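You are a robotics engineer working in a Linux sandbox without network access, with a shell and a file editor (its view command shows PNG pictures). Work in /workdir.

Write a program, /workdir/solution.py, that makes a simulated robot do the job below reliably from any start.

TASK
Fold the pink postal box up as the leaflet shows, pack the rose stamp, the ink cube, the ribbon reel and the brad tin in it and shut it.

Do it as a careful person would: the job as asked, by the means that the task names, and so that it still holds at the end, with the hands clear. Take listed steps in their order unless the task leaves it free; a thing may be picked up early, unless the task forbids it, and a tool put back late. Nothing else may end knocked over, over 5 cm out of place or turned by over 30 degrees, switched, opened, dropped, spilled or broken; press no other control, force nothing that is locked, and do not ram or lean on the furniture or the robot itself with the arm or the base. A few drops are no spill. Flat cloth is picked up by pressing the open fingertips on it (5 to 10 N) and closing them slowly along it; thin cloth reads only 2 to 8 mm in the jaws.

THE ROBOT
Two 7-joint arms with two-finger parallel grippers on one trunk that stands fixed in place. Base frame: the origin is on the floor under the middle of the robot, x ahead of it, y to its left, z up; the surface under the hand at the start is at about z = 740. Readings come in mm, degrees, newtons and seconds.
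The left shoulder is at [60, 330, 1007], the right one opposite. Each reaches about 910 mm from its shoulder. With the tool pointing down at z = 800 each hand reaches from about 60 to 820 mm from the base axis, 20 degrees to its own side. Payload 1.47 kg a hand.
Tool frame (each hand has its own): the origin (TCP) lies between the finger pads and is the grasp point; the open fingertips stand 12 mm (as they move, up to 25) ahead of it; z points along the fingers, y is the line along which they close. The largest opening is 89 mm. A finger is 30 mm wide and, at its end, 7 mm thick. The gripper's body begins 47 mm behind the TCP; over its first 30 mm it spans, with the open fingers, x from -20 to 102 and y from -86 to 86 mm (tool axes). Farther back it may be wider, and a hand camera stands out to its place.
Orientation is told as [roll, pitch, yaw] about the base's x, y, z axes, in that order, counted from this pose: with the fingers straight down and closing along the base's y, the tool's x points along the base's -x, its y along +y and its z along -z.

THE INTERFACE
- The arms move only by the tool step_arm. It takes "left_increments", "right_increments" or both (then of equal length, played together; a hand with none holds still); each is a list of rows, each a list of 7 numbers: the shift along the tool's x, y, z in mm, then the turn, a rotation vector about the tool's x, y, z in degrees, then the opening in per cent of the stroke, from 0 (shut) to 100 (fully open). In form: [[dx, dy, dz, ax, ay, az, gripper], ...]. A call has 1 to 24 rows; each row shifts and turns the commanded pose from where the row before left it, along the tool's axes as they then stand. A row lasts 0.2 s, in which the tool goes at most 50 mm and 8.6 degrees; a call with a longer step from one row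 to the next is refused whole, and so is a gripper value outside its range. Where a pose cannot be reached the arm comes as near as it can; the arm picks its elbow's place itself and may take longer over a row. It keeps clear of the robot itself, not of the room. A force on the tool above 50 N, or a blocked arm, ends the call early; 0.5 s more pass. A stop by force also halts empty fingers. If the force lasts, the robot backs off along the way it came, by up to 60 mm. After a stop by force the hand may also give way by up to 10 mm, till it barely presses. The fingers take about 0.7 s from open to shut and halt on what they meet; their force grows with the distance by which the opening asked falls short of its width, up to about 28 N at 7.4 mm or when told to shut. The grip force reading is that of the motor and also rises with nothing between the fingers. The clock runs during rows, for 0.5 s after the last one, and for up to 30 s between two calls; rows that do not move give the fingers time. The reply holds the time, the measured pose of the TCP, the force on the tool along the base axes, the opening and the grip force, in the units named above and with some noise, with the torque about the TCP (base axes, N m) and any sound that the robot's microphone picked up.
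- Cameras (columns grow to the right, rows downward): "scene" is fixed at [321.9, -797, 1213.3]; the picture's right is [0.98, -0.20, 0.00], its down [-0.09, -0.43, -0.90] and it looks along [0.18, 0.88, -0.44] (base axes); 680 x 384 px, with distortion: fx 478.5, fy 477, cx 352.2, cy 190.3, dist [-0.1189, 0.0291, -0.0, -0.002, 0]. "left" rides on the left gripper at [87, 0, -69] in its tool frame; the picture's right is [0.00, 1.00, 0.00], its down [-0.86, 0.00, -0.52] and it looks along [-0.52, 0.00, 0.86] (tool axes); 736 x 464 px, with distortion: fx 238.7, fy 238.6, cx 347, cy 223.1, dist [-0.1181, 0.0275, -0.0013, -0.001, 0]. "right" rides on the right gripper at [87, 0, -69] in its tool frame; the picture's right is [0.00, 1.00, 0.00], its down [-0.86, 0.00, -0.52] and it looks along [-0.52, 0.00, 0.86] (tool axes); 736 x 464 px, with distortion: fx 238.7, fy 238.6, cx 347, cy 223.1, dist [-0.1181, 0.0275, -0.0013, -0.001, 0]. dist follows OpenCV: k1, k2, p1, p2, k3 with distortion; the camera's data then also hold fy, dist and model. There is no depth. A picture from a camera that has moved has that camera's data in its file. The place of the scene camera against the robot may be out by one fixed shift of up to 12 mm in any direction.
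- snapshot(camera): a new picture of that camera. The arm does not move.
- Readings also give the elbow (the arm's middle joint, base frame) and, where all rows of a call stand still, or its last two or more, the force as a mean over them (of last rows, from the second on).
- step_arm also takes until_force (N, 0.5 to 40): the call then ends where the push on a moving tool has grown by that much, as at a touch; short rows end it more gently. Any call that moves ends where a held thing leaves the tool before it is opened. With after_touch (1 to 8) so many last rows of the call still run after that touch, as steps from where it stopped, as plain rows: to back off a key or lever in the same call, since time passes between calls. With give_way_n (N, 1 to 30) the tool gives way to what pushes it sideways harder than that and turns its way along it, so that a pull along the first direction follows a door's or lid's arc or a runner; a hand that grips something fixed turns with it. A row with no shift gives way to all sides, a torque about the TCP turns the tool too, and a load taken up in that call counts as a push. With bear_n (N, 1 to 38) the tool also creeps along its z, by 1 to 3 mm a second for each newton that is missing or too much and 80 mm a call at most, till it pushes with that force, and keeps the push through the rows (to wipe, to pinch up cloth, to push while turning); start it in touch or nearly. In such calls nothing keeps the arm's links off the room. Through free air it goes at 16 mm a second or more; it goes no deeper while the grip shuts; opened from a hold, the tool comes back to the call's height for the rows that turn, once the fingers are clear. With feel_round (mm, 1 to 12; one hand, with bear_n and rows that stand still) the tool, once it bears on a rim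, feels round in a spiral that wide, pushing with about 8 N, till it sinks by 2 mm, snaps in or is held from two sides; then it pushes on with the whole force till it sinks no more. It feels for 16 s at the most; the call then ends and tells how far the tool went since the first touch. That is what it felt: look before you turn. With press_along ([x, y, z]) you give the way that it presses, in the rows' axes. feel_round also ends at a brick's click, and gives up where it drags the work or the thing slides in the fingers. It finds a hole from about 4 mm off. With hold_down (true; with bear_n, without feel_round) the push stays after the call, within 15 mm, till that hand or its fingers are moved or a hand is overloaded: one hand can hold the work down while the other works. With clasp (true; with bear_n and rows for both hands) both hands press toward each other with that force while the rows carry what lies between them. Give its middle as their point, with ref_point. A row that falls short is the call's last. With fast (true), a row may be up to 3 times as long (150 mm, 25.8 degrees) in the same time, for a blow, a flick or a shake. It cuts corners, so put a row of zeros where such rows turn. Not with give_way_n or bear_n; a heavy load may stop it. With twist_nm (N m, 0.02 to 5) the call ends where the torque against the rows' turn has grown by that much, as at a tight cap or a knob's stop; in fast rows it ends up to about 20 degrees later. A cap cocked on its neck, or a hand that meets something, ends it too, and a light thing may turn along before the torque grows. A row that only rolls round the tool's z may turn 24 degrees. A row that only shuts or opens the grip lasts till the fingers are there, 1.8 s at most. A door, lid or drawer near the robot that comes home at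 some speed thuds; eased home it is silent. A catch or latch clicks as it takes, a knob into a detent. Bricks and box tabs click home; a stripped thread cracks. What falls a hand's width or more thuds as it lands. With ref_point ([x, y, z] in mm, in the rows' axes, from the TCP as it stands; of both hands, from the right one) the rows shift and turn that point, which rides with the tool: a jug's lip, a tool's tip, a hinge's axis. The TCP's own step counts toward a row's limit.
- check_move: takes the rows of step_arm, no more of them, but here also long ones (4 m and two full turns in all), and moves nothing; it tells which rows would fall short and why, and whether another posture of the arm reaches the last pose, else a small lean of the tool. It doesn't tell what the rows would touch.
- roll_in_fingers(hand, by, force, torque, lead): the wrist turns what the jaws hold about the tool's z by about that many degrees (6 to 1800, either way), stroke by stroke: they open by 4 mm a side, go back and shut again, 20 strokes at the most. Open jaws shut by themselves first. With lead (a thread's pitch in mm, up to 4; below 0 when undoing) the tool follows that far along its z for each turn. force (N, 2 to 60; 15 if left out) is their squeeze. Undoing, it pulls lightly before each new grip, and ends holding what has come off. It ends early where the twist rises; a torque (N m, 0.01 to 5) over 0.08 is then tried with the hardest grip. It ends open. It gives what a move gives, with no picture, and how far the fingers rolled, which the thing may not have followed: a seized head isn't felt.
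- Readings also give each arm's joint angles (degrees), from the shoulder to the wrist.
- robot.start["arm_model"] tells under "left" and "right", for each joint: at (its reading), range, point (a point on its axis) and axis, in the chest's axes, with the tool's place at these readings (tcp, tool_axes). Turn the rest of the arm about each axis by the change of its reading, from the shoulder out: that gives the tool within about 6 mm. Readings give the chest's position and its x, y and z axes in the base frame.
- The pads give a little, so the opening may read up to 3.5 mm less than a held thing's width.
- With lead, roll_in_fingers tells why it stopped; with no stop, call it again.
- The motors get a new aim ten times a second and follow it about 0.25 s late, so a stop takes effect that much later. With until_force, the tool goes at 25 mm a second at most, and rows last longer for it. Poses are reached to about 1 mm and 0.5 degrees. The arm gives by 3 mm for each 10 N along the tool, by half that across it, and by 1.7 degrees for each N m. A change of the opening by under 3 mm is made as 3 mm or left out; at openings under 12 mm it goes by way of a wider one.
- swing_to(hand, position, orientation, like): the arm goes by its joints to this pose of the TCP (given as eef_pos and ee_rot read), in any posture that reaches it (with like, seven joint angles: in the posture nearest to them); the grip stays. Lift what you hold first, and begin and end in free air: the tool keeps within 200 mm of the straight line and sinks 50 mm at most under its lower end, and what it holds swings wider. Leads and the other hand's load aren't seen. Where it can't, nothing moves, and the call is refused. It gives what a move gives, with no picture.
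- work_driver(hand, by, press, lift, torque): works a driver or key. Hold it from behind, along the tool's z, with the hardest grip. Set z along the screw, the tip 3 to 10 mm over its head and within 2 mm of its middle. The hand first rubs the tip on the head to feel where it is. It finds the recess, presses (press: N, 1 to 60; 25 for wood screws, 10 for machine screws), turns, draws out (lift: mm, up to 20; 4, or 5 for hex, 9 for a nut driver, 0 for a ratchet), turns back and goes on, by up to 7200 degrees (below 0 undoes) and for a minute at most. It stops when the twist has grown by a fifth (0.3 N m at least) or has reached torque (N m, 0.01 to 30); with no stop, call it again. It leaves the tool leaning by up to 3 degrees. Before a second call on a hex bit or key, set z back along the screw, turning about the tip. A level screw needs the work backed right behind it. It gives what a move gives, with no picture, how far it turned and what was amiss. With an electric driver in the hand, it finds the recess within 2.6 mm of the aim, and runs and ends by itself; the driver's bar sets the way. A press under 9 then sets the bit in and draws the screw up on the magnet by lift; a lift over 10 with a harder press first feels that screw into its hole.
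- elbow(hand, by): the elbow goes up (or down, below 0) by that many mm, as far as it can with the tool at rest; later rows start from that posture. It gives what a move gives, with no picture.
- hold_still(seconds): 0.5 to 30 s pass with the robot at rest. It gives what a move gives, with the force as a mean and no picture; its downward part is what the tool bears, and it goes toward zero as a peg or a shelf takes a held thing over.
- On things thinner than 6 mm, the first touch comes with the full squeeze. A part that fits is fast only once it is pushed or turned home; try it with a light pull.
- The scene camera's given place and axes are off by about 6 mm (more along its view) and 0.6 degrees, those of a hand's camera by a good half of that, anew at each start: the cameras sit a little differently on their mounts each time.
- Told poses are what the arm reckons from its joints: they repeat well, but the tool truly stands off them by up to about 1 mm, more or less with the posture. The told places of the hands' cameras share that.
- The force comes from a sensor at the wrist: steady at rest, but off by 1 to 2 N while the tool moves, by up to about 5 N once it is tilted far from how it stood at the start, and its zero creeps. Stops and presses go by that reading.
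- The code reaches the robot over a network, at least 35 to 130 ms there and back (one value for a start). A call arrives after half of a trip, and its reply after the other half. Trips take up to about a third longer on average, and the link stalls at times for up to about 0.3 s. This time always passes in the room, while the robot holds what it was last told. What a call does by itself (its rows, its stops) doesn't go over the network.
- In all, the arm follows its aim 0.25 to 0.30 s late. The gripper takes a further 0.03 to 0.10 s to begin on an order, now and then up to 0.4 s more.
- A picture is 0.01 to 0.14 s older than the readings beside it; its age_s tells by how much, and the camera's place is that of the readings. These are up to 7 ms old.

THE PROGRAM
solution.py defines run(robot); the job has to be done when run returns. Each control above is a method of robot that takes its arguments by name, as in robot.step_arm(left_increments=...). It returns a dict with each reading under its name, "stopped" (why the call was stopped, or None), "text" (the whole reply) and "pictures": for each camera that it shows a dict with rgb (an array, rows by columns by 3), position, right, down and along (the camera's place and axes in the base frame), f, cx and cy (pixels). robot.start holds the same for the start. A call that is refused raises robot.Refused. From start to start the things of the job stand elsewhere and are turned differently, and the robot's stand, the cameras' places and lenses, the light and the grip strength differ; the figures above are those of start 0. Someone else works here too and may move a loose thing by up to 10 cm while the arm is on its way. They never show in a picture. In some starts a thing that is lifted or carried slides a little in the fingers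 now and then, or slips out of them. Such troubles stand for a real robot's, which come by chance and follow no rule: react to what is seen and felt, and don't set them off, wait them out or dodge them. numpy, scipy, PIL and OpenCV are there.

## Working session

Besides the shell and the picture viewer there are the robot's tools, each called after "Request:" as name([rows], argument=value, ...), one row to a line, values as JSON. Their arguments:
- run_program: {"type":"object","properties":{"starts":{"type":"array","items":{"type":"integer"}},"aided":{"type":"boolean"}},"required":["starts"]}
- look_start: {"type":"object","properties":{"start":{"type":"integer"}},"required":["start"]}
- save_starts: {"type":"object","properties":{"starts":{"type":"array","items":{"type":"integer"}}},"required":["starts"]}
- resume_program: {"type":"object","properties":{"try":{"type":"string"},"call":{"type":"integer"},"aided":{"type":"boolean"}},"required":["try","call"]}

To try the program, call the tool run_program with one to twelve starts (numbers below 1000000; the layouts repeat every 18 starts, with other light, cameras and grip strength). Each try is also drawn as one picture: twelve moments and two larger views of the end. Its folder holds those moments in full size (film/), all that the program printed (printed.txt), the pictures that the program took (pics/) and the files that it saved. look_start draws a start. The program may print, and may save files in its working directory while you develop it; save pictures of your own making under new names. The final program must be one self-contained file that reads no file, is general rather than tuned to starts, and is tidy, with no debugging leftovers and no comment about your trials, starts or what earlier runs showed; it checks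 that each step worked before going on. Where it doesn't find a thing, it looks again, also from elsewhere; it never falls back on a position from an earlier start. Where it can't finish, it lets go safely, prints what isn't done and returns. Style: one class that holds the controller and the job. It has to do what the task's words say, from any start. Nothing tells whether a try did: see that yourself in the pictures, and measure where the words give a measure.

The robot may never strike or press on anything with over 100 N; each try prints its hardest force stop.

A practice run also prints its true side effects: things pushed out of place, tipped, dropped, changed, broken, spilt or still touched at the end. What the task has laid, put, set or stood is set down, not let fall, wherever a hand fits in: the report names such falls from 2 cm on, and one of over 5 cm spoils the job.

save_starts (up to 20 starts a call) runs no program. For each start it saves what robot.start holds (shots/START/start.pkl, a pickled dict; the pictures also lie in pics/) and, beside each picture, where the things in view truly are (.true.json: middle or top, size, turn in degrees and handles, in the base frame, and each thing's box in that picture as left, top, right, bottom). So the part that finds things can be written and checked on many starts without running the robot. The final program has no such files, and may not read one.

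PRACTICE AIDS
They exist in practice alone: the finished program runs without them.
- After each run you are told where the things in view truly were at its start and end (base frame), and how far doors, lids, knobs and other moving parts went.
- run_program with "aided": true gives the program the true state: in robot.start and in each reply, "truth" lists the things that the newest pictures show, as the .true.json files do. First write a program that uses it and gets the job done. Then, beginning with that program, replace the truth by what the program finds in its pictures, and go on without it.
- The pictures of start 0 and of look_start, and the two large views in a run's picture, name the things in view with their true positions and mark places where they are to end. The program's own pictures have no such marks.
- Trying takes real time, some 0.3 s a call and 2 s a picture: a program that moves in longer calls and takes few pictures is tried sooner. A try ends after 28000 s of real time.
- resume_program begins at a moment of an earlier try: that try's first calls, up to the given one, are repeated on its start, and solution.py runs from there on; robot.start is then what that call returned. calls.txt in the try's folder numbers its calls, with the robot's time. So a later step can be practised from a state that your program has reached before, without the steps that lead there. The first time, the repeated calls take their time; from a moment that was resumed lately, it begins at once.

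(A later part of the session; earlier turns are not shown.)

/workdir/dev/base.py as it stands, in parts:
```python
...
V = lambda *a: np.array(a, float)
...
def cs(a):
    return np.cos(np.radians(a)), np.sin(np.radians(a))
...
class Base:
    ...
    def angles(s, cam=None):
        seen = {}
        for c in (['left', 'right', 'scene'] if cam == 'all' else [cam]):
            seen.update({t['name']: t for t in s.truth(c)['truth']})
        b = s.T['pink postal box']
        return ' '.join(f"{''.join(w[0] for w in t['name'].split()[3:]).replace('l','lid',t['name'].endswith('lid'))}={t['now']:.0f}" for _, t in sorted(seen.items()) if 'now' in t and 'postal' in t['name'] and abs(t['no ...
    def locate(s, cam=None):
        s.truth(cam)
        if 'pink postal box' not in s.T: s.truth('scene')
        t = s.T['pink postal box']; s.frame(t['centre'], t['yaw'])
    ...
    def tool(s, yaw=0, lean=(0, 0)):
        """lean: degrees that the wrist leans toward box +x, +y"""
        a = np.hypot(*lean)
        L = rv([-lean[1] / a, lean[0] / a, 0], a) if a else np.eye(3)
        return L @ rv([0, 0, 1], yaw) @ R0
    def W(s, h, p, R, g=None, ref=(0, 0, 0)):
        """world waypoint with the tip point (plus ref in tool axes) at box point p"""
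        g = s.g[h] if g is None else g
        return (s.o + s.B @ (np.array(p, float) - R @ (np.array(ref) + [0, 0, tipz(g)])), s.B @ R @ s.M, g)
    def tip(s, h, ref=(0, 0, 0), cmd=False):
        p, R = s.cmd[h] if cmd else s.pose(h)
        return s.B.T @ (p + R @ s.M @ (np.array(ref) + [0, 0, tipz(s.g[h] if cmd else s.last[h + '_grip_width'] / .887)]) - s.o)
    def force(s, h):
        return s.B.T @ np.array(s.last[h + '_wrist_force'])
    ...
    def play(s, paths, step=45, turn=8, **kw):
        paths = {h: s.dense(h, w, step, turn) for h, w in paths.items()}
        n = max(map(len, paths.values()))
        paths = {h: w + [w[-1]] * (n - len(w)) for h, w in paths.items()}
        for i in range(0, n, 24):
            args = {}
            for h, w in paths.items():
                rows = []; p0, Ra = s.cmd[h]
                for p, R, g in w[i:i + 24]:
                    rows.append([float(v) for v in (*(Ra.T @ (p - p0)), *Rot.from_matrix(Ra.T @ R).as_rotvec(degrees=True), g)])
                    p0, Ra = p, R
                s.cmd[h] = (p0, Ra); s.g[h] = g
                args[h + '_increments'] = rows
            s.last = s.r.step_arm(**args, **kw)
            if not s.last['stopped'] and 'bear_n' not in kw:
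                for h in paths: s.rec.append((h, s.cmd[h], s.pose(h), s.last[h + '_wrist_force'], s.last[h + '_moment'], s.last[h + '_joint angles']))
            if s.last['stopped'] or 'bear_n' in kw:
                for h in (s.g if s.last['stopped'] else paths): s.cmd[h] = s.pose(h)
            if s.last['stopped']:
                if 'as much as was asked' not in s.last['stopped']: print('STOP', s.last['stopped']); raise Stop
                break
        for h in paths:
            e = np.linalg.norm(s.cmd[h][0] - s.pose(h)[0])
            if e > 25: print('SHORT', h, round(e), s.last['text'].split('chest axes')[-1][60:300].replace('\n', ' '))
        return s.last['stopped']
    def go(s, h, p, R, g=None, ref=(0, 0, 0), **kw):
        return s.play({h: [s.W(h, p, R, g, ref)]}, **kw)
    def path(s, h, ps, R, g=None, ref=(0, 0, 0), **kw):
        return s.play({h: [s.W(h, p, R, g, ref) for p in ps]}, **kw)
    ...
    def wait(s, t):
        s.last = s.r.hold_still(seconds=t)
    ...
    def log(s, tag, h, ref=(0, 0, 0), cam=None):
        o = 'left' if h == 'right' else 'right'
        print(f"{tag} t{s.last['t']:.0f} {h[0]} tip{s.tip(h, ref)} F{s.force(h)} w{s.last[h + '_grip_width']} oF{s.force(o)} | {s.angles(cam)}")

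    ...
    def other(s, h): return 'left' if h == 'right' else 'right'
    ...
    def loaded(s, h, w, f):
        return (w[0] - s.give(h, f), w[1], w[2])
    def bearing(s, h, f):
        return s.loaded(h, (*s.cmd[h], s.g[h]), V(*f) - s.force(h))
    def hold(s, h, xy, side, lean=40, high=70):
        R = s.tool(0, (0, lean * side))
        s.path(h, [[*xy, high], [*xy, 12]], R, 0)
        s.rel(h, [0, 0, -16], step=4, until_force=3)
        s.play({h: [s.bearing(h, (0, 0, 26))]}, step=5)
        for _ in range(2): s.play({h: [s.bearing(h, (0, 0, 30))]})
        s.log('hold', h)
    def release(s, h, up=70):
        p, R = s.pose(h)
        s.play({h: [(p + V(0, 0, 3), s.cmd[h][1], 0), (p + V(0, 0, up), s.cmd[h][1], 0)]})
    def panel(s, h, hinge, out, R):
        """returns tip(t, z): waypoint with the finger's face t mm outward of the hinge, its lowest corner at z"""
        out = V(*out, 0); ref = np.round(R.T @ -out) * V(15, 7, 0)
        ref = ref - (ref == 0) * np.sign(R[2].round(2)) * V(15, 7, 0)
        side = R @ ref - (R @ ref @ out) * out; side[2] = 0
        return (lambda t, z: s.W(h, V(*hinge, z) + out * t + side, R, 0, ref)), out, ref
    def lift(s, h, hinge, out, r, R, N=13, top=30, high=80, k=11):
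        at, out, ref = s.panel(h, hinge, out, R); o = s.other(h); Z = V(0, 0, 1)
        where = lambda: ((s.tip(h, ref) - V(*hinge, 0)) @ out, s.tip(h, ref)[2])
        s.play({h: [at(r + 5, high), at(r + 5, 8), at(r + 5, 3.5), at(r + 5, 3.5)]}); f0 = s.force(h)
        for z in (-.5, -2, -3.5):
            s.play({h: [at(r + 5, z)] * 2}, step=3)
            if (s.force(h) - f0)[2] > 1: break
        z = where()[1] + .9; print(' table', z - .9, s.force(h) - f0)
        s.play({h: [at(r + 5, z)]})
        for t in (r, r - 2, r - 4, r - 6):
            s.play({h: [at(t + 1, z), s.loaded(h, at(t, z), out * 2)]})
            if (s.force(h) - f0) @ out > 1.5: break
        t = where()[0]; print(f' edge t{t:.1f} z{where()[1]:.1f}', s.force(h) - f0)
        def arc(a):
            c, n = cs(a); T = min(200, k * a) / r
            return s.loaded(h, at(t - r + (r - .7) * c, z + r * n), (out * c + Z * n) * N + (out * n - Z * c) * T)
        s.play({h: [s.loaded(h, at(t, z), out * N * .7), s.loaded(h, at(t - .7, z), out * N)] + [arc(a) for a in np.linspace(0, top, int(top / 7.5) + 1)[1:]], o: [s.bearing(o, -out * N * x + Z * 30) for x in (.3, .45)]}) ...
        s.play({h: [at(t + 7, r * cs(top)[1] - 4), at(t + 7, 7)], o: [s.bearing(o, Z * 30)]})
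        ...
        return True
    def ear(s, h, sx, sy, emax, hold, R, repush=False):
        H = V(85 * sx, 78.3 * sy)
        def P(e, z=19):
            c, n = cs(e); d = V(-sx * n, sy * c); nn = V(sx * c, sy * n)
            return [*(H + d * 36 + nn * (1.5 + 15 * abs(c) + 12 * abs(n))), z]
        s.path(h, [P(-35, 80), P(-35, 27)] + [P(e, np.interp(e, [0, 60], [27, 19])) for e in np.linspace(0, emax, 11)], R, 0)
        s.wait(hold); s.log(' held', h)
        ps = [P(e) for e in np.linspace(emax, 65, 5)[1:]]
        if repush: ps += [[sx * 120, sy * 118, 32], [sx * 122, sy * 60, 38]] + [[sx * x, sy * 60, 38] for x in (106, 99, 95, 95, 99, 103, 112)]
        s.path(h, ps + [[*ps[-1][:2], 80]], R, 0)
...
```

Request:
resume_program(try="039_start17", call=101, aided=true)

```text
start 17: the program ran to its end; ended at 195 s after 10 calls; force stops 0; side effects: kit box lid is still touched; picture: runs/041_start17/film.png
truly, at the start (base frame, mm): pink postal box middle [414.0, 24.0, 741.0], turned -171.0 degrees; rose stamp middle [601.0, -68.0, 750.0], turned 28.0 degrees; pink postal box inside top [415.0, 23.0, 743.0], turned -171.0 degrees; ink cube middle [623.0, 87.0, 750.0], turned 8.0 degrees; ribbon reel middle [641.0, -158.0, 750.0], turned 55.0 degrees; brad tin middle [613.0, -347.0, 750.0], turned 116.0 degrees; pink postal box lid flap middle [464.0, -278.0, 741.0], turned to 0.0 degrees (shut 90.0, open 0.0); pink postal box lid middle [448.0, -182.0, 741.0], turned to 0.0 degrees (shut 90.0, open 0.0); pink postal box right lid wing middle [353.0, -201.0, 741.0], turned to 0.0 degrees (shut 90.0, open 0.0); pink postal box front wall middle [397.0, 130.0, 741.0], turned to -0.0 degrees (shut 90.0, open 0.0); pink postal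 box wall top middle [393.0, 159.0, 741.0], turned to -0.0 degrees (shut 90.0, open 0.0); pink postal box inner wall middle [388.0, 187.0, 741.0], turned to -0.0 degrees (shut 90.0, open 0.0); pink postal box left lid wing middle [544.0, -170.0, 741.0], turned to 0.0 degrees (shut 90.0, open 0.0); pink postal box right front ear middle [292.0, 113.0, 741.0], turned to -0.0 degrees (shut 90.0, open 0.0); pink postal box back wall middle [432.0, -82.0, 741.0], turned to -0.0 degrees (shut 90.0, open 0.0); pink postal box left front ear middle [503.0, 148.0, 741.0], turned to -0.0 degrees (shut 90.0, open 0.0)
truly, at the end (base frame, mm): pink postal box middle [414.0, 23.0, 742.0], turned -171.0 degrees; rose stamp middle [601.0, -68.0, 750.0], turned 28.0 degrees; ink cube middle [623.0, 87.0, 750.0], turned 8.0 degrees; ribbon reel middle [641.0, -158.0, 750.0], turned 55.0 degrees; brad tin middle [613.0, -347.0, 750.0], turned 116.0 degrees; pink postal box back wall middle [431.0, -82.0, 741.0], turned to -0.1 degrees (shut 90.0, open 0.0); pink postal box right lid wing middle [353.0, -202.0, 744.0], turned to 8.4 degrees (shut 90.0, open 0.0); pink postal box lid middle [448.0, -183.0, 741.0], turned to 0.2 degrees (shut 90.0, open 0.0); pink postal box right back ear middle [375.0, -62.0, 766.0], turned to 91.0 degrees (shut 90.0, open 0.0); pink postal box left back ear middle [479.0, -45.0, 767.0], turned to 90.5 degrees (shut 90.0, open 0.0); pink postal box left lid wing middle [544.0, -171.0, 742.0], turned to 0.3 degrees (shut 90.0, open 0.0); pink postal box lid flap middle [463.0, -279.0, 741.0], turned to 0.1 degrees (shut 90.0, open 0.0); pink postal box right side middle [334.0, 10.0, 767.0], turned to 91.4 degrees (shut 90.0, open 0.0); pink postal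 box left side middle [494.0, 37.0, 767.0], turned to 89.7 degrees (shut 90.0, open 0.0); postal box leaflet middle [805.0, -122.0, 873.0], turned -87.0 degrees
truly, parts that move: pink postal box lid flap turns from 90 (shut) to 0 (open) degrees: 0 at the start, 0 to 0.1 on the way, 0.1 at the end; pink postal box lid turns from 90 (shut) to 0 (open) degrees: 0 at the start, 0 to 0.2 on the way, 0.2 at the end; pink postal box right lid wing turns from 90 (shut) to 0 (open) degrees: 0 at the start, 0 to 25.6 on the way, 8.4 at the end; pink postal box front wall turns from 90 (shut) to 0 (open) degrees: -0 at the start, -0 to 89.5 on the way, 89.5 at the end; pink postal box wall top turns from 90 (shut) to 0 (open) degrees: -0 at the start, -0 to 92.9 on the way, 92.9 at the end; pink postal box inner wall turns from 90 (shut) to 0 (open) degrees: -0 at the start, -0 to 86.3 on the way, 86.3 at the end; pink postal box left lid wing turns from 90 (shut) to 0 (open) degrees: 0 at the start, 0 to 0.3 on the way, 0.3 at the end; pink postal box right front ear turns from 90 (shut) to 0 (open) degrees: -0 at the start, -0 to -0 on the way, -0 at the end
 s t188 r tip[-124.3 -254.5    3. ] F[-0.2  0.4  0.5] w0.0 oF[ 0.6 -0.8 29.7] | rlw=8 box 414,23,742 -171 t0
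 s t188 r tip[-117.6 -253.8    2.4] F[-4.8  1.   1.4] w0.0 oF[ 0.8 -1.2 29.6] | rlw=7 box 414,23,742 -171 t0
 s t189 r tip[-117.  -253.6    5.3] F[-5.7  0.2  0.5] w0.0 oF[ 0.5 -1.3 29.7] | rlw=11 box 414,23,742 -171 t0
 s t190 r tip[-116.2 -253.8    8.3] F[-6.6  1.3  0.2] w0.0 oF[ 0.7 -1.5 29.6] | rlw=15 box 414,23,742 -171 t0
 s t191 r tip[-115.3 -253.6   11.1] F[-8.3 -0.3  0.5] w0.0 oF[ 0.9 -1.2 29.4] | rlw=19 box 414,23,742 -171 t0
 s t192 r tip[-114.1 -253.8   14.2] F[-7.9 -0.5  0. ] w0.0 oF[ 0.8 -1.3 29.5] | rlw=23 box 414,23,742 -171 t0
 s t193 r tip[-112.7 -253.6   17.6] F[-8.6 -0.8  0.6] w0.0 oF[ 1.  -1.5 29.4] | rlw=26 box 414,23,742 -171 t0
 s t194 r tip[-105.6 -254.4   22.7] F[-0.3  0.5  0.7] w0.0 oF[ 0.5 -1.1 29.9] | rlw=8 box 414,23,742 -171 t0
 s t194 r tip[-101.8 -253.8   27.1] F[-0.2  0.5  0.5] w0.0 oF[ 0.8 -1.2 29.8] | rlw=8 box 414,23,742 -171 t0
```

```bash
cd /workdir
python3 - <<'EOF'
s=open('/workdir/dev/base.py').read()
a=s.index("    def lift(s, h"); b=s.index("    def ear(s, h")
new='''    def lift(s, h, hinge, out, r, R, N=13, top=34, high=80, M=190):
        at, out, ref = s.panel(h, hinge, out, R); o = s.other(h); Z = V(0, 0, 1)
        where = lambda: ((s.tip(h, ref) - V(*hinge, 0)) @ out, s.tip(h, ref)[2])
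        s.play({h: [at(r + 5, high), at(r + 5, 8), at(r + 5, 3.5), at(r + 5, 3.5)]}); f0 = s.force(h)
        for z in (-.5, -2, -3.5):
            s.play({h: [at(r + 5, z)] * 2}, step=3)
            if (s.force(h) - f0)[2] > 1: break
        z = where()[1] + .8; ft = (s.force(h) - f0)[2]
        s.play({h: [at(r + 5, z)]})
        for t in (r - 1, r - 3, r - 5, r - 7):
            s.play({h: [at(t + 2, z), s.loaded(h, at(t, z), out * 2)]})
            if (s.force(h) - f0) @ out > 1.5: break
        t = t0 = where()[0]
        s.play({h: [s.loaded(h, at(t - x, z), out * N * x) for x in (.6, 1)], o: [s.bearing(o, -out * N * x + Z * 30) for x in (.3, .45)]})
        f = s.force(h) - f0; t, zz = where()
        t -= .25 * (N - f @ out)
        def arc(a):
            c, n = cs(a); T = M * min(1, a / 18) / r
            return s.loaded(h, at(t - r + r * c, z + r * n), (out * c + Z * n) * N + (out * n - Z * c) * T)
        s.play({h: [arc(a) for a in np.linspace(0, top, int(top / 6.5) + 1)]})
        s.brief(f' lift z{z:.1f} ft{ft:.0f} t{t0:.1f} {t:.1f} dz{zz - z:.1f} pre{f @ out:.1f},{f[2]:.1f}', h, out, ref, hinge)
        s.play({h: [at(t + 9, r * cs(top)[1] - 4), at(t + 9, 7)], o: [s.bearing(o, Z * 30)]})
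        return t0 - r, z
    def brief(s, tag, h, out, ref, hinge):
        p = s.tip(h, ref) - V(*hinge, 0); f = s.force(h)
        print(f"{tag} t{s.last['t']:.0f} p{p @ out:.1f},{p[2]:.1f} F{f @ out:.1f},{f[2]:.1f} | {s.angles()}")
    def sweep(s, h, hinge, out, r, R, amax, hold, dt, z0, deep=9, r2=None):
        at, out, ref = s.panel(h, hinge, out, R); r2 = r2 or r - 13
        def P(a, push=True):
            c, n = cs(a); f = out * np.interp(a, [10, 30, 50, 90], [9, 9, 5, 4]) * push
            if a <= 90: return s.loaded(h, at(dt + r * c + 1.5 * n - np.interp(a, [30, 60], [2, 0]), max(z0, r * n - deep)), f)
            q = np.interp(a, [90, 110], [r - deep, r2]); f = (out * n - V(0, 0, c)) * np.interp(a, [90, 160], [5, 9]) * push
            return s.loaded(h, at(dt + q * c + 1.5 * n, 1.5 + q * n - 1.5 * c), f)
        s.brief(' rest', h, out, ref, hinge)
        s.play({h: [at(dt + r + 5, z0 + .5), at(dt + r, z0 + .5)] + [P(a) for a in [12, 19, 26, 34, 42, 52]]}); s.brief(' half', h, out, ref, hinge)
        if s.force(h) @ out < 1.5:
            s.play({h: [at(r * .6, r + 10), at(r + 8, r + 10)]}); return False
        s.play({h: [P(a) for a in [64, 77, 90, *np.linspace(90, amax, int((amax - 90) / 12) + 2)[1:]]]})
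        s.wait(hold); s.brief(' held', h, out, ref, hinge)
        s.play({h: [P(a, False) for a in [*np.linspace(amax, 105, 4)[1:], 98, 92, 86, 80, 70]] + [at(r * cs(70)[0] + 6, 75)]})
        return True
    def fold(s, h, hinge, out, r, R, amax, hold, M=190, r2=None):
        for k in range(4):
            dt, z = s.lift(h, hinge, out, r, R, M=M)
            if s.sweep(h, hinge, out, r, R, amax, hold, dt, z, r2=r2): print('DONE', k, s.angles()); return
        raise Stop
'''
open('/workdir/dev/base.py','w').write(s[:a]+new+s[b:])
EOF
cat > dev/e.py <<'EOF'
def job(b, robot, F, K):
    b.mute = ['ear', 'front', 'inner', 'top']
    R = b.tool(0)
    b.play({K: [b.W(K, [-100, -250, 130], R, 0)], F: [b.W(F, [0, -100, 120], b.tool(0, (0, 30)), 0)]})
    b.hold(F, (0, -160), 1, lean=32, high=100)
    for sx in (1, -1):
        b.locate(K)
        b.go(K, [140 * sx, -245, 90], R)
        b.fold(K, (77 * sx, -243), (sx, 0), 43, R, 158, 3, M=150, r2=32)
    b.release(F, 100)
    b.go(K, [-140, -60, 130], R)
    b.hold(F, (0, 25), 1)
    for sx in (-1, 1):
        b.locate(K)
        if sx > 0: b.path(K, [[-120, -60, 120], [140, -60, 120]], R)
        b.fold(K, (81.5 * sx, -50), (sx, 0), 51, R, 148, 3)
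    b.release(F, 100)
    b.log('END', K, cam='all')
EOF
cat dev/base.py dev/e.py > solution.py; python3 dev/mock.py 2>&1 | tail -3
```

```text
mock ok 72 calls 89 s; last: stopped t89 r tip[-143. -243.   53.] F[7.4 4.1 6. ] w0.0 oF[
```

Request:
run_program(starts=[0,5,17], aided=true)

```text
start 0: the program ran to its end; ended at 92 s after 69 calls; force stops 0; side effects: kit box lid is still touched; picture: runs/042_start0/film.png
truly, at the start (base frame, mm): pink postal box middle [439.0, -4.0, 741.0], turned -164.0 degrees; rose stamp middle [595.0, 272.0, 750.0], turned 115.0 degrees; pink postal box inside top [440.0, -6.0, 743.0], turned -164.0 degrees; ink cube middle [636.0, 68.0, 750.0], turned -111.0 degrees; ribbon reel middle [673.0, -29.0, 750.0], turned 141.0 degrees; brad tin middle [655.0, -295.0, 750.0], turned -135.0 degrees; pink postal box back wall middle [469.0, -107.0, 741.0], turned to -0.0 degrees (shut 90.0, open 0.0); pink postal box right back ear middle [366.0, -137.0, 741.0], turned to 0.0 degrees (shut 90.0, open 0.0); pink postal box lid middle [498.0, -205.0, 741.0], turned to 0.0 degrees (shut 90.0, open 0.0); pink postal box right lid wing middle [406.0, -235.0, 741.0], turned to 0.0 degrees (shut 90.0, open 0.0); pink postal box inner wall middle [393.0, 154.0, 741.0], turned to -0.0 degrees (shut 90.0, open 0.0); pink postal box left back ear middle [572.0, -77.0, 741.0], turned to 0.0 degrees (shut 90.0, open 0.0); pink postal box right side middle [336.0, -34.0, 741.0], turned to -0.0 degrees (shut 90.0, open 0.0); pink postal box wall top middle [401.0, 126.0, 741.0], turned to -0.0 degrees (shut 90.0, open 0.0); pink postal box left front ear middle [511.0, 129.0, 741.0], turned to -0.0 degrees (shut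 90.0, open 0.0); pink postal box left lid wing middle [592.0, -181.0, 741.0], turned to 0.0 degrees (shut 90.0, open 0.0)
truly, at the end (base frame, mm): pink postal box middle [435.0, -4.0, 742.0], turned -161.0 degrees; rose stamp middle [595.0, 272.0, 750.0], turned 115.0 degrees; pink postal box inside top [436.0, -5.0, 743.0], turned -161.0 degrees; ink cube middle [636.0, 68.0, 750.0], turned -111.0 degrees; ribbon reel middle [673.0, -29.0, 750.0], turned 141.0 degrees; brad tin middle [655.0, -295.0, 750.0], turned -135.0 degrees; pink postal box back wall middle [470.0, -105.0, 741.0], turned to -0.1 degrees (shut 90.0, open 0.0); pink postal box lid middle [504.0, -201.0, 741.0], turned to 0.2 degrees (shut 90.0, open 0.0); pink postal box right lid wing middle [414.0, -236.0, 742.0], turned to 2.6 degrees (shut 90.0, open 0.0); pink postal box left lid wing middle [577.0, -179.0, 761.0], turned to 92.9 degrees (shut 90.0, open 0.0); pink postal box right back ear middle [369.0, -139.0, 742.0], turned to 0.0 degrees (shut 90.0, open 0.0); pink postal box left back ear middle [571.0, -69.0, 742.0], turned to -0.0 degrees (shut 90.0, open 0.0); pink postal box lid flap middle [536.0, -293.0, 741.0], turned to 0.0 degrees (shut 90.0, open 0.0); pink postal box right side middle [334.0, -39.0, 742.0], turned to 0.0 degrees (shut 90.0, open 0.0); pink postal box left side middle [537.0, 32.0, 742.0], turned to 0.0 degrees (shut 90.0, open 0.0); pink postal box front wall middle [400.0, 98.0, 742.0], turned to 0.0 degrees (shut 90.0, open 0.0)
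truly, parts that move: pink postal box back wall turns from 90 (shut) to 0 (open) degrees: -0 at the start, -0.1 to -0 on the way, -0.1 at the end; pink postal box right back ear turns from 90 (shut) to 0 (open) degrees: 0 at the start, 0 to 0 on the way, 0 at the end; pink postal box lid turns from 90 (shut) to 0 (open) degrees: 0 at the start, 0 to 0.2 on the way, 0.2 at the end; pink postal box right lid wing turns from 90 (shut) to 0 (open) degrees: 0 at the start, 0 to 2.6 on the way, 2.6 at the end; pink postal box inner wall turns from 90 (shut) to 0 (open) degrees: -0 at the start, -0 to -0 on the way, -0 at the end; pink postal box left back ear turns from 90 (shut) to 0 (open) degrees: 0 at the start, 0 to 0 on the way, -0 at the end; pink postal box right side turns from 90 (shut) to 0 (open) degrees: -0 at the start, -0 to -0 on the way, 0 at the end; pink postal box wall top turns from 90 (shut) to 0 (open) degrees: -0 at the start, -0 to -0 on the way, -0 at the end
SHORT left 26 , 1.0]]
hold t10 l tip[  -1.8 -161.1    3.1] F[ 0.3 -2.  28.7] w0.0 oF[ 0.2 -0.2  0.4] |  box 439,-5,742 -164 t0
 lift z0.5 ft3 t44.2 42.7 dz-0.2 pre12.5,0.2 t20 p35.1,23.1 F12.1,1.9 | llw=33 box 441,-4,742 -165 t0
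SHORT left 25 , 1.0]]
 rest t21 p51.4,7.4 F0.1,0.1 | llw=11 box 441,-4,742 -165 t0
 half t23 p28.1,24.3 F4.9,-0.7 | llw=48 box 441,-4,742 -165 t0
 held t29 p-30.7,11.4 F2.5,3.0 | llw=163 box 441,-4,742 -165 t0
DONE 0 llw=93 box 441,-4,742 -165 t0
SHORT left 28 , 1.0]]
 lift z0.6 ft8 t42.4 41.0 dz0.4 pre11.3,1.2 t42 p28.0,26.1 F0.2,0.0 | llw=93 box 440,-4,742 -164 t0
SHORT left 26 , 1.0]]
 rest t43 p50.2,6.6 F0.2,-0.3 | llw=93 box 440,-4,742 -164 t0
 half t46 p24.0,26.1 F0.2,0.2 | llw=93 box 439,-4,742 -164 t0
SHORT left 27 , 1.0]]
 lift z0.6 ft2 t39.3 38.4 dz-0.2 pre12.1,2.1 t56 p24.6,25.9 F-0.0,0.4 | llw=93 box 438,-4,742 -163 t0
SHORT left 25 , 1.0]]
 rest t57 p48.3,7.0 F0.0,0.4 | llw=93 box 438,-4,742 -163 t0
 half t59 p20.7,26.2 F-0.2,0.1 | llw=93 rlw=1 box 438,-4,742 -163 t0
SHORT left 28 , 1.0]]
 lift z0.4 ft10 t36.0 34.3 dz-0.2 pre12.0,0.7 t72 p20.1,26.1 F0.0,0.2 | llw=93 box 437,-4,742 -162 t0
SHORT left 26 , 1.0]]
 rest t73 p44.1,6.8 F0.1,0.2 | llw=93 box 437,-4,742 -162 t0
 half t75 p17.9,25.8 F0.3,0.0 | llw=93 box 436,-4,742 -161 t0
SHORT left 28 , 1.0]]
 lift z0.4 ft9 t35.8 31.0 dz1.1 pre7.6,1.0 t88 p17.3,26.0 F0.1,-0.1 | llw=93 rlw=1 box 435,-4,742 -161 t0
SHORT left 26  0.0002, 1.0]]
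 rest t89 p40.3,7.2 F-0.1,0.2 | llw=93 rlw=1 box 435,-4,742 -161 t0
 half t91 p17.9,26.5 F-0.1,-0.3 | llw=93 rlw=3 box 435,-4,742 -161 t0
stopped t92 l tip[   3.  -158.4    3.1] F[ 0.5  0.4 30.3] w0.0 oF[ 0.   0.  -0.3] | llw=93 rlw=3 box 435,-4,742 -161 t0
stopped t92 r tip[-142.9 -243.2   52.8] F[ 0.   0.  -0.3] w0.0 oF[ 0.5  0.4 30.3] | llw=93 rlw=3 box 435,-4,742 -161 t0

start 5: the program ran to its end; ended at 72 s after 55 calls; force stops 0; side effects: kit box lid is still touched; picture: runs/042_start5/film.png
truly, at the start (base frame, mm): pink postal box middle [452.0, 7.0, 741.0], turned -178.0 degrees; rose stamp middle [657.0, 87.0, 750.0], turned -90.0 degrees; pink postal box inside top [453.0, 6.0, 743.0], turned -178.0 degrees; ink cube middle [667.0, -120.0, 750.0], turned -166.0 degrees; ribbon reel middle [646.0, -192.0, 750.0], turned -149.0 degrees; brad tin middle [603.0, -330.0, 750.0], turned -7.0 degrees; pink postal box lid flap middle [465.0, -299.0, 741.0], turned to 0.0 degrees (shut 90.0, open 0.0); pink postal box inner wall middle [446.0, 172.0, 741.0], turned to -0.0 degrees (shut 90.0, open 0.0); pink postal box wall top middle [447.0, 143.0, 741.0], turned to -0.0 degrees (shut 90.0, open 0.0); pink postal box left lid wing middle [557.0, -201.0, 741.0], turned to 0.0 degrees (shut 90.0, open 0.0); pink postal box lid middle [461.0, -202.0, 741.0], turned to 0.0 degrees (shut 90.0, open 0.0); pink postal box front wall middle [448.0, 114.0, 741.0], turned to -0.0 degrees (shut 90.0, open 0.0); feed table middle [454.0, 330.0, 765.0], turned -90.0 degrees; pink postal box right front ear middle [341.0, 110.0, 741.0], turned to -0.0 degrees (shut 90.0, open 0.0); pink postal box left front ear middle [555.0, 119.0,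 741.0], turned to -0.0 degrees (shut 90.0, open 0.0); pink postal box right lid wing middle [364.0, -209.0, 741.0], turned to 0.0 degrees (shut 90.0, open 0.0)
truly, at the end (base frame, mm): pink postal box middle [457.0, 8.0, 742.0], turned -180.0 degrees; rose stamp middle [657.0, 87.0, 750.0], turned -90.0 degrees; pink postal box inside top [457.0, 6.0, 743.0], turned -180.0 degrees; ink cube middle [667.0, -120.0, 750.0], turned -166.0 degrees; ribbon reel middle [646.0, -192.0, 750.0], turned -149.0 degrees; brad tin middle [603.0, -330.0, 750.0], turned -7.0 degrees; pink postal box back wall middle [457.0, -100.0, 741.0], turned to -0.1 degrees (shut 90.0, open 0.0); pink postal box lid middle [457.0, -202.0, 741.0], turned to 0.1 degrees (shut 90.0, open 0.0); pink postal box left lid wing middle [554.0, -205.0, 742.0], turned to 0.3 degrees (shut 90.0, open 0.0); pink postal box right back ear middle [350.0, -99.0, 742.0], turned to 0.0 degrees (shut 90.0, open 0.0); pink postal box right lid wing middle [361.0, -205.0, 742.0], turned to 0.4 degrees (shut 90.0, open 0.0); pink postal box left back ear middle [564.0, -99.0, 742.0], turned to -0.0 degrees (shut 90.0, open 0.0); pink postal box lid flap middle [458.0, -299.0, 741.0], turned to 0.0 degrees (shut 90.0, open 0.0); pink postal box right side middle [349.0, 7.0, 742.0], turned to 0.0 degrees (shut 90.0, open 0.0); pink postal box left side middle [564.0, 8.0, 742.0], turned to -0.0 degrees (shut 90.0, open 0.0); postal box leaflet middle [819.0, -120.0, 873.0], turned -90.0 degrees
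truly, parts that move: pink postal box lid flap turns from 90 (shut) to 0 (open) degrees: 0 at the start, 0 to 0 on the way, 0 at the end; pink postal box inner wall turns from 90 (shut) to 0 (open) degrees: -0 at the start, -0 to -0 on the way, -0 at the end; pink postal box wall top turns from 90 (shut) to 0 (open) degrees: -0 at the start, -0 to -0 on the way, -0 at the end; pink postal box left lid wing turns from 90 (shut) to 0 (open) degrees: 0 at the start, 0 to 1.1 on the way, 0.3 at the end; pink postal box lid turns from 90 (shut) to 0 (open) degrees: 0 at the start, 0 to 0.2 on the way, 0.1 at the end; pink postal box front wall turns from 90 (shut) to 0 (open) degrees: -0 at the start, -0 to -0 on the way, 0 at the end; pink postal box right front ear turns from 90 (shut) to 0 (open) degrees: -0 at the start, -0 to -0 on the way, -0 at the end; pink postal box left front ear turns from 90 (shut) to 0 (open) degrees: -0 at the start, -0 to -0 on the way, -0 at the end
SHORT left 26 , 1.0]]
hold t9 l tip[   0.2 -160.8    3.4] F[ 1.9 -2.8 27.8] w0.0 oF[-0.  -0.1  0.1] |  box 453,7,742 -178 t0
 lift z0.4 ft6 t43.7 42.5 dz0.8 pre11.3,0.6 t21 p26.7,19.4 F-0.0,-0.1 | llw=1 box 454,8,742 -178 t0
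SHORT left 25 , 1.0]]
 rest t22 p50.8,7.9 F0.0,0.1 | llw=1 box 454,8,742 -178 t0
 half t24 p25.0,24.4 F-0.0,-0.1 |  box 454,7,742 -179 t0
 lift z0.6 ft2 t41.3 40.1 dz0.8 pre12.6,0.7 t34 p24.2,20.5 F0.1,0.1 |  box 456,7,742 -179 t0
SHORT left 25 , 1.0]]
 rest t35 p49.2,8.3 F0.2,-0.2 |  box 456,7,742 -179 t0
 half t37 p22.6,24.9 F0.2,0.2 |  box 456,7,742 -179 t0
 lift z0.3 ft3 t39.9 38.7 dz1.3 pre12.5,0.2 t49 p23.2,20.3 F0.1,0.0 |  box 457,8,742 -180 t0
SHORT left 25 , 1.0]]
 rest t50 p47.4,8.8 F0.0,0.3 |  box 457,8,742 -180 t0
 half t53 p20.6,25.1 F0.1,0.1 |  box 457,8,742 -180 t0
 lift z0.5 ft4 t36.7 29.8 dz1.6 pre3.6,6.4 t67 p14.9,19.9 F0.0,0.1 |  box 457,8,742 -180 t0
 rest t69 p39.1,7.9 F0.0,0.2 |  box 457,8,742 -180 t0
 half t71 p18.4,25.4 F-0.1,0.1 |  box 457,8,742 -180 t0
stopped t72 l tip[  -2.  -159.9    3.4] F[-0.7  0.7 30.5] w0.0 oF[ 0.4 -0.   0.4] |  box 457,8,742 -180 t0
stopped t72 r tip[ 143.8 -243.7   55.2] F[ 0.4 -0.   0.4] w0.0 oF[-0.7  0.7 30.5] |  box 457,8,742 -180 t0

start 17: the program ran to its end; ended at 107 s after 78 calls; force stops 0; side effects: kit box lid is still touched; picture: runs/042_start17/film.png
truly, at the start (base frame, mm): pink postal box middle [414.0, 24.0, 741.0], turned -171.0 degrees; rose stamp middle [601.0, -68.0, 750.0], turned 28.0 degrees; pink postal box inside top [415.0, 23.0, 743.0], turned -171.0 degrees; ink cube middle [623.0, 87.0, 750.0], turned 8.0 degrees; ribbon reel middle [641.0, -158.0, 750.0], turned 55.0 degrees; brad tin middle [613.0, -347.0, 750.0], turned 116.0 degrees; pink postal box lid flap middle [464.0, -278.0, 741.0], turned to 0.0 degrees (shut 90.0, open 0.0); pink postal box lid middle [448.0, -182.0, 741.0], turned to 0.0 degrees (shut 90.0, open 0.0); pink postal box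 right lid wing middle [353.0, -201.0, 741.0], turned to 0.0 degrees (shut 90.0, open 0.0); pink postal box front wall middle [397.0, 130.0, 741.0], turned to -0.0 degrees (shut 90.0, open 0.0); pink postal box wall top middle [393.0, 159.0, 741.0], turned to -0.0 degrees (shut 90.0, open 0.0); pink postal box inner wall middle [388.0, 187.0, 741.0], turned to -0.0 degrees (shut 90.0, open 0.0); pink postal box left lid wing middle [544.0, -170.0, 741.0], turned to 0.0 degrees (shut 90.0, open 0.0); pink postal box right front ear middle [292.0, 113.0, 741.0], turned to -0.0 degrees (shut 90.0, open 0.0); pink postal box back wall middle [432.0, -82.0, 741.0], turned to -0.0 degrees (shut 90.0, open 0.0); pink postal box left front ear middle [503.0, 148.0, 741.0], turned to -0.0 degrees (shut 90.0, open 0.0)
truly, at the end (base frame, mm): pink postal box middle [412.0, 26.0, 742.0], turned -169.0 degrees; rose stamp middle [601.0, -68.0, 750.0], turned 28.0 degrees; pink postal box inside top [412.0, 24.0, 743.0], turned -169.0 degrees; ink cube middle [623.0, 87.0, 750.0], turned 8.0 degrees; ribbon reel middle [641.0, -158.0, 750.0], turned 55.0 degrees; brad tin middle [613.0, -347.0, 750.0], turned 116.0 degrees; pink postal box back wall middle [432.0, -79.0, 741.0], turned to -0.1 degrees (shut 90.0, open 0.0); pink postal box lid middle [452.0, -179.0, 741.0], turned to 0.2 degrees (shut 90.0, open 0.0); pink postal box right lid wing middle [357.0, -201.0, 742.0], turned to 1.1 degrees (shut 90.0, open 0.0); pink postal box left lid wing middle [527.0, -168.0, 761.0], turned to 92.6 degrees (shut 90.0, open 0.0); pink postal box right back ear middle [327.0, -99.0, 742.0], turned to 0.0 degrees (shut 90.0, open 0.0); pink postal box left back ear middle [537.0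, -58.0, 742.0], turned to -0.0 degrees (shut 90.0, open 0.0); pink postal box lid flap middle [470.0, -275.0, 741.0], turned to 0.0 degrees (shut 90.0, open 0.0); pink postal box right side middle [307.0, 6.0, 742.0], turned to 0.0 degrees (shut 90.0, open 0.0); pink postal box left side middle [517.0, 46.0, 742.0], turned to 0.0 degrees (shut 90.0, open 0.0); pink postal box front wall middle [391.0, 131.0, 742.0], turned to 0.0 degrees (shut 90.0, open 0.0)
truly, parts that move: pink postal box lid flap turns from 90 (shut) to 0 (open) degrees: 0 at the start, 0 to 0 on the way, 0 at the end; pink postal box lid turns from 90 (shut) to 0 (open) degrees: 0 at the start, 0 to 0.2 on the way, 0.2 at the end; pink postal box right lid wing turns from 90 (shut) to 0 (open) degrees: 0 at the start, 0 to 1.6 on the way, 1.1 at the end; pink postal box front wall turns from 90 (shut) to 0 (open) degrees: -0 at the start, -0 to -0 on the way, 0 at the end; pink postal box wall top turns from 90 (shut) to 0 (open) degrees: -0 at the start, -0 to -0 on the way, -0 at the end; pink postal box inner wall turns from 90 (shut) to 0 (open) degrees: -0 at the start, -0 to -0 on the way, -0 at the end; pink postal box left lid wing turns from 90 (shut) to 0 (open) degrees: 0 at the start, 0 to 162.4 on the way, 92.6 at the end; pink postal box right front ear turns from 90 (shut) to 0 (open) degrees: -0 at the start, -0 to -0 on the way, -0 at the end
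hold t9 l tip[  -1.6 -160.4    3.6] F[ 0.6 -2.1 29. ] w0.0 oF[0.1 0.3 0. ] |  box 415,24,742 -171 t0
 lift z1.5 ft2 t44.4 42.5 dz0.6 pre11.6,1.1 t19 p25.9,20.4 F0.0,0.1 | llw=1 box 416,25,742 -172 t0
 rest t20 p50.4,7.2 F0.0,0.0 | llw=1 box 416,25,742 -172 t0
 half t22 p25.5,23.7 F0.1,0.0 | llw=3 box 417,24,742 -173 t0
 lift z1.3 ft1 t39.0 37.8 dz0.5 pre12.6,1.0 t32 p29.3,24.7 F12.1,3.1 | llw=37 box 418,24,742 -173 t0
 rest t33 p46.0,7.4 F0.0,0.3 | llw=14 box 418,24,742 -173 t0
 half t35 p22.6,24.4 F5.0,-0.4 | llw=50 box 418,24,742 -173 t0
 held t41 p-36.0,12.5 F2.2,2.6 | llw=162 box 418,24,742 -173 t0
DONE 1 llw=93 box 418,24,742 -173 t0
 lift z0.4 ft2 t43.5 41.9 dz0.4 pre12.8,1.2 t56 p26.9,25.7 F0.1,-0.1 | llw=93 box 416,25,742 -172 t0
 rest t57 p50.8,7.1 F-0.1,0.2 | llw=93 box 416,25,742 -172 t0
 half t59 p24.7,26.0 F-0.2,-0.1 | llw=93 box 416,25,742 -172 t0
SHORT left 25 , 1.0]]
 lift z0.5 ft3 t39.9 38.1 dz0.9 pre12.1,0.8 t70 p24.0,26.7 F-0.1,-0.1 | llw=93 box 414,25,742 -171 t0
 rest t71 p47.6,7.6 F-0.0,0.1 | llw=93 box 414,25,742 -171 t0
 half t73 p20.9,26.3 F-0.0,0.1 | llw=93 rlw=1 box 414,25,742 -171 t0
SHORT left 26 , 1.0]]
 lift z0.4 ft2 t36.9 36.0 dz0.3 pre11.6,0.2 t86 p22.4,26.2 F-0.2,-0.2 | llw=93 rlw=1 box 413,26,742 -170 t0
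 rest t87 p45.2,7.6 F-0.0,-0.1 | llw=93 rlw=1 box 413,25,742 -170 t0
 half t90 p18.4,26.7 F-0.2,-0.1 | llw=93 rlw=2 box 413,26,742 -170 t0
SHORT left 25 , 1.0]]
 lift z0.4 ft3 t35.2 32.5 dz1.2 pre9.8,0.3 t102 p19.1,26.3 F0.1,0.1 | llw=93 rlw=2 box 412,26,742 -169 t0
 rest t104 p42.1,7.8 F-0.0,0.0 | llw=93 rlw=2 box 412,26,742 -169 t0
 half t106 p16.8,27.2 F-0.3,-0.2 | llw=93 rlw=1 box 412,26,742 -169 t0
stopped t107 l tip[   1.9 -157.6    3.5] F[ 1.2 -0.4 29.4] w0.0 oF[ 0.2  0.5 -0.1] | llw=93 rlw=1 box 412,26,742 -169 t0
stopped t107 r tip[-143.1 -242.8   54.3] F[ 0.2  0.5 -0.1] w0.0 oF[ 1.2 -0.4 29.4] | llw=93 rlw=1 box 412,26,742 -169 t0
```

```bash
cd /workdir
for s in 0 5 17; do echo == $s; cut -c1-170 runs/025_start$s/printed.txt | head -24; done; sed -n '/^def job/,$p' runs/025_start0/solution.py
```

```text
== 0
pad
hold t10 l tip[-0.4 44.9  5. ] F[ 1.1 -4.6 30. ] w0.0 oF[ 0.2  0.2 -0.2] |  box 440,-5,741 -164 t0
 down t57.1 z0.6 N-0.1 Z2.4 h30  
 edge t50.1 z0.7 N6.6 Z2.6 h30  
 0 t50.0 z0.7 N6.6 Z1.8 h30  
 1 t50.0 z0.8 N6.6 Z0.2 h30  
 2 t49.8 z2.3 N5.7 Z-0.5 h30 rs=2 
 3 t49.6 z3.1 N5.9 Z-1.0 h30 rs=3 
 4 t49.5 z4.2 N5.3 Z-1.2 h30 rs=4 
 5 t49.2 z5.2 N5.0 Z-1.6 h30 rs=5 
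 6 t49.3 z6.7 N5.2 Z-1.9 h30 rs=7 
 7 t49.1 z7.5 N5.2 Z-1.7 h30 rs=8 
 8 t48.7 z8.8 N5.3 Z-2.0 h30 rs=9 
 down t57.4 z0.6 N-0.2 Z1.2 h30  
 edge t49.9 z0.6 N4.6 Z1.9 h31  
 0 t49.5 z0.7 N7.3 Z2.9 h31  
STOP stopped in row 3 (right hand): the held thing left the tool; the commanded pose is now the measured one
 1 t48.4 z0.8 N0.9 Z1.0 h4  
 2 t48.5 z1.5 N0.6 Z0.0 h4  
 3 t48.5 z2.8 N-0.3 Z0.2 h3 ls=1 
 4 t48.3 z3.7 N-0.3 Z0.2 h3 ls=1 
 5 t48.2 z4.7 N-0.2 Z0.3 h3 ls=1 
 6 t49.3 z5.7 N0.2 Z0.2 h3 ls=1 
 7 t49.1 z6.6 N0.0 Z0.1 h3 ls=1 
== 5
back
hold t11 l tip[-0.3 44.9  5.1] F[ 2.  -5.9 27.9] w0.0 oF[-0.  -0.1  0. ] |  box 453,7,741 -178 t0
 down t56.3 z0.1 N-0.3 Z1.1 h28  
 edge t49.7 z0.2 N4.9 Z1.8 h28  
 0 t49.4 z0.2 N5.6 Z0.2 h28  
 1 t49.2 z1.0 N5.5 Z-0.5 h28 rs=1 
 2 t48.8 z2.5 N5.6 Z-0.8 h29 rs=3 
 3 t48.9 z3.3 N4.6 Z-1.0 h29 rs=4 
 4 t48.7 z4.5 N4.2 Z-1.4 h29 rs=5 
 5 t48.5 z6.2 N3.9 Z-1.7 h29 rs=6 
 6 t45.4 z8.9 N0.2 Z-0.2 h29  
 7 t46.0 z9.8 N-0.1 Z-0.1 h29  
 8 t45.5 z11.1 N-0.0 Z-0.1 h29  
 down t57.1 z0.5 N0.1 Z-0.1 h29  
 edge t50.5 z1.2 N5.6 Z0.1 h29 ls=1 
 0 t49.9 z0.4 N7.5 Z0.8 h29  
 1 t49.7 z1.1 N7.9 Z-0.4 h30 ls=1 
 2 t49.5 z1.9 N7.8 Z-0.6 h29 ls=2 
 3 t49.5 z2.3 N6.6 Z-0.5 h30 ls=2 
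 4 t49.2 z3.3 N6.6 Z-0.9 h30 ls=3 
 5 t49.0 z4.5 N6.7 Z-1.4 h30 ls=5 
 6 t48.6 z6.0 N6.8 Z-1.6 h30 ls=6 
 7 t48.5 z6.3 N6.9 Z-1.5 h30 ls=7 
 8 t48.2 z7.6 N5.7 Z-1.6 h30 ls=8 
== 17
shape
(0, 0) box0.00 d-1.40 F0.4 d-1.40 F5.4
(0, -5) box0.61 d-1.72 F1.0 d-1.82 F3.6
(0, -10) box1.22 d-1.46 F0.1 d-1.86 F2.7
(0, -20) box2.39 d-2.12 F0.2 d-2.32 F3.5
(0, -30) box3.50 d-1.72 F0.3 d-2.72 F3.9
(0, -42) box4.68 d-1.78 F0.0 d-2.45 F3.7
(0, 5) box0.61 d-1.72 F0.7 d-1.82 F3.6
(0, 0) box0.00 d-1.60 F1.5 d-1.60 F5.6
(-5, 0) box1.31 d-1.31 F0.7 d-1.42 F5.0
(-10, 0) box2.60 d-1.43 F0.6 d-1.43 F5.0
(-20, 0) box5.13 d-1.32 F1.6 d-1.32 F5.6
(-35, 0) box8.60 d-1.40 F0.7 d-1.40 F5.1
(5, 0) box1.31 d-1.52 F-0.1 d-1.62 F4.5
def job(b, robot, F, K):
    c = b.T['pink postal box']['centre']; var = {439: 'pad', 452: 'back'}.get(round(c[0]), 'shape')
    print(var)
    Z = V(0, 0, 1)
    if var == 'shape':
        b.go(K, [160, 20, 80], b.tool(0), 0)
        for g, leans in [(0, [(0, 0), (0, -5), (0, -10), (0, -20), (0, -30), (0, -42), (0, 5), (0, 0), (-5, 0), (-10, 0), (-20, 0), (-35, 0), (5, 0)])]:
            for l in leans:
                R = b.tool(0, l); w = 7 + g * .4435
                z0 = w * abs(cs(l[1])[1]) + 15 * abs(cs(l[0])[1])
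                b.path(K, [[160, 20, z0 + 8], [160, 20, z0 + 3]], R, g); f0 = b.force(K); o = []
                for d in (-2, -4.5):
                    b.path(K, [[160, 20, z0 + d]] * 3, R, g); o.append(f'd{b.tip(K)[2] - z0:.2f} F{(b.force(K) - f0)[2]:.1f}')
                print(l, f'box{z0:.2f}', *o)
        return
    b.play({F: [b.W(F, [0, 45, 120], b.tool(0, (0, 40)), 0)], K: [b.W(K, [-150, -40, 150], b.tool(-90), 0)]})
    b.play({K: [b.W(K, [-150, -40, 150], b.tool(a), 0) for a in (-180, -270)]}, turn=22)
    b.hold(F, (0, 45), 1)
    for sx in (-1, 1):
        b.locate(); out = V(sx, 0, 0); hinge = V(81.5 * sx, -35, 0); r = 51
        g = 90 if var == 'pad' else 0
        R = b.tool(-270, (3 * sx, 0) if var == 'pad' else (0, 0))
        ref = V(0, (7 if var == 'back' else -g * .4435) * np.sign((R.T @ -out)[1]), 0)
        at = lambda t, z: b.W(K, hinge + Z * z + out * t, R, g, ref)
        def show(tag):
            p = b.tip(K, ref); print(f' {tag} t{(p - hinge) @ out:.1f} z{p[2]:.1f} N{(b.force(K) - f0) @ out:.1f} Z{(b.force(K) - f0)[2]:.1f} h{b.force(F)[2]:.0f}', b.angles('right').split('box')[0]); return (p - hinge) @ out, p[2]
        b.play({K: [at(r + 6, 70), at(r + 6, 4), at(r + 6, 4), at(r + 6, 4)]}); f0 = b.force(K)
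        b.play({K: [at(r + 6, 1), at(r + 6, -.7), at(r + 6, -.7), at(r + 6, -.7)]}); _, z = show('down')
        b.play({K: [at(r + 3, -.7), at(r, -.7), at(r - 2, -.7)] + [b.loaded(K, at(r - 2, -.7), out * 4)] * 3}); t, _ = show('edge')
        b.play({K: [b.loaded(K, at(t, 0), out * 8 + Z * 2)] * 3})
        for i in range(9):
            show(i); p, Rc = b.cmd[K]
            b.play({K: [(p + Z * 1.2, Rc, g)] * 3})
        b.play({K: [at(r + 8, 10), at(r + 8, 70)]})
    b.release(F)
```

```bash
cd /workdir && python3 - <<'EOF'
s=open('/workdir/dev/base.py').read()
a=s.index("    def panel(s, h"); b=s.index("    def lift(s, h")
new='''    pad = False
    def panel(s, h, hinge, out, R):
        """returns tip(t, z): waypoint with the finger's face t mm outward of the hinge, its lowest corner at z"""
        out = V(*out, 0); ref = np.round(R.T @ -out) * V(15, -44.35 if s.pad else 7, 0)
        ref = ref - (ref == 0) * np.sign(R[2].round(2)) * V(15, 7, 0)
        side = R @ ref - (R @ ref @ out) * out; side[2] = 0
        return (lambda t, z: s.W(h, V(*hinge, z) + out * t + side, R, 100 * s.pad, ref)), out, ref
'''
s=s[:a]+new+s[b:]
s=s.replace("def fold(s, h, hinge, out, r, R, amax, hold, M=190, r2=None):\n        for k in range(4):\n            dt, z = s.lift(h, hinge, out, r, R, M=M)","def fold(s, h, hinge, out, r, R, amax, hold, M=190, r2=None, N=13):\n        for k in range(3):\n            s.locate(); dt, z = s.lift(h, hinge, out, r, R, M=M, N=N); s.locate(); dt = 0")
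s=s.replace("if e > 25: print('SHORT'","if e > 32: print('SHORT'")
open('/workdir/dev/base.py','w').write(s)
EOF
cat > dev/e.py <<'EOF'
def job(b, robot, F, K):
    b.mute = ['ear', 'front', 'inner', 'top']; b.pad = True
    R = lambda sx: b.tool(-270, (5 * sx, 0))
    b.play({K: [b.W(K, [-100, -250, 130], b.tool(-90), 100)], F: [b.W(F, [0, -100, 120], b.tool(0, (0, 30)), 0)]})
    b.play({K: [b.W(K, [-100, -250, 130], b.tool(a), 100) for a in (-180, -270)]}, turn=22)
    b.hold(F, (0, -160), 1, lean=32, high=100)
    for sx in (1, -1):
        b.locate(K)
        b.go(K, [90 * sx, -245, 90], R(sx))
        try: b.fold(K, (77 * sx, -240), (sx, 0), 43, R(sx), 158, 3, M=150, r2=32, N=9)
        except Stop: pass
    b.release(F, 100)
    b.go(K, [-100, -60, 130], R(-1)); b.mute += ['wing']
    b.hold(F, (0, 25), 1)
    for sx in (-1, 1):
        b.locate(K)
        if sx > 0: b.path(K, [[-80, -60, 120], [100, -60, 120]], R(sx))
        b.fold(K, (81.5 * sx, -50), (sx, 0), 51, R(sx), 146, 3, N=9)
    b.release(F, 100)
    b.log('END', K, cam='all')
EOF
cat dev/base.py dev/e.py > solution.py; python3 dev/mock.py 2>&1 | tail -3
```

```text
mock ok 100 calls 129 s; last: stopped t129 r tip[-96.3 -50.   64.9] F[-4.1  7.4 -6. ] w88.
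```

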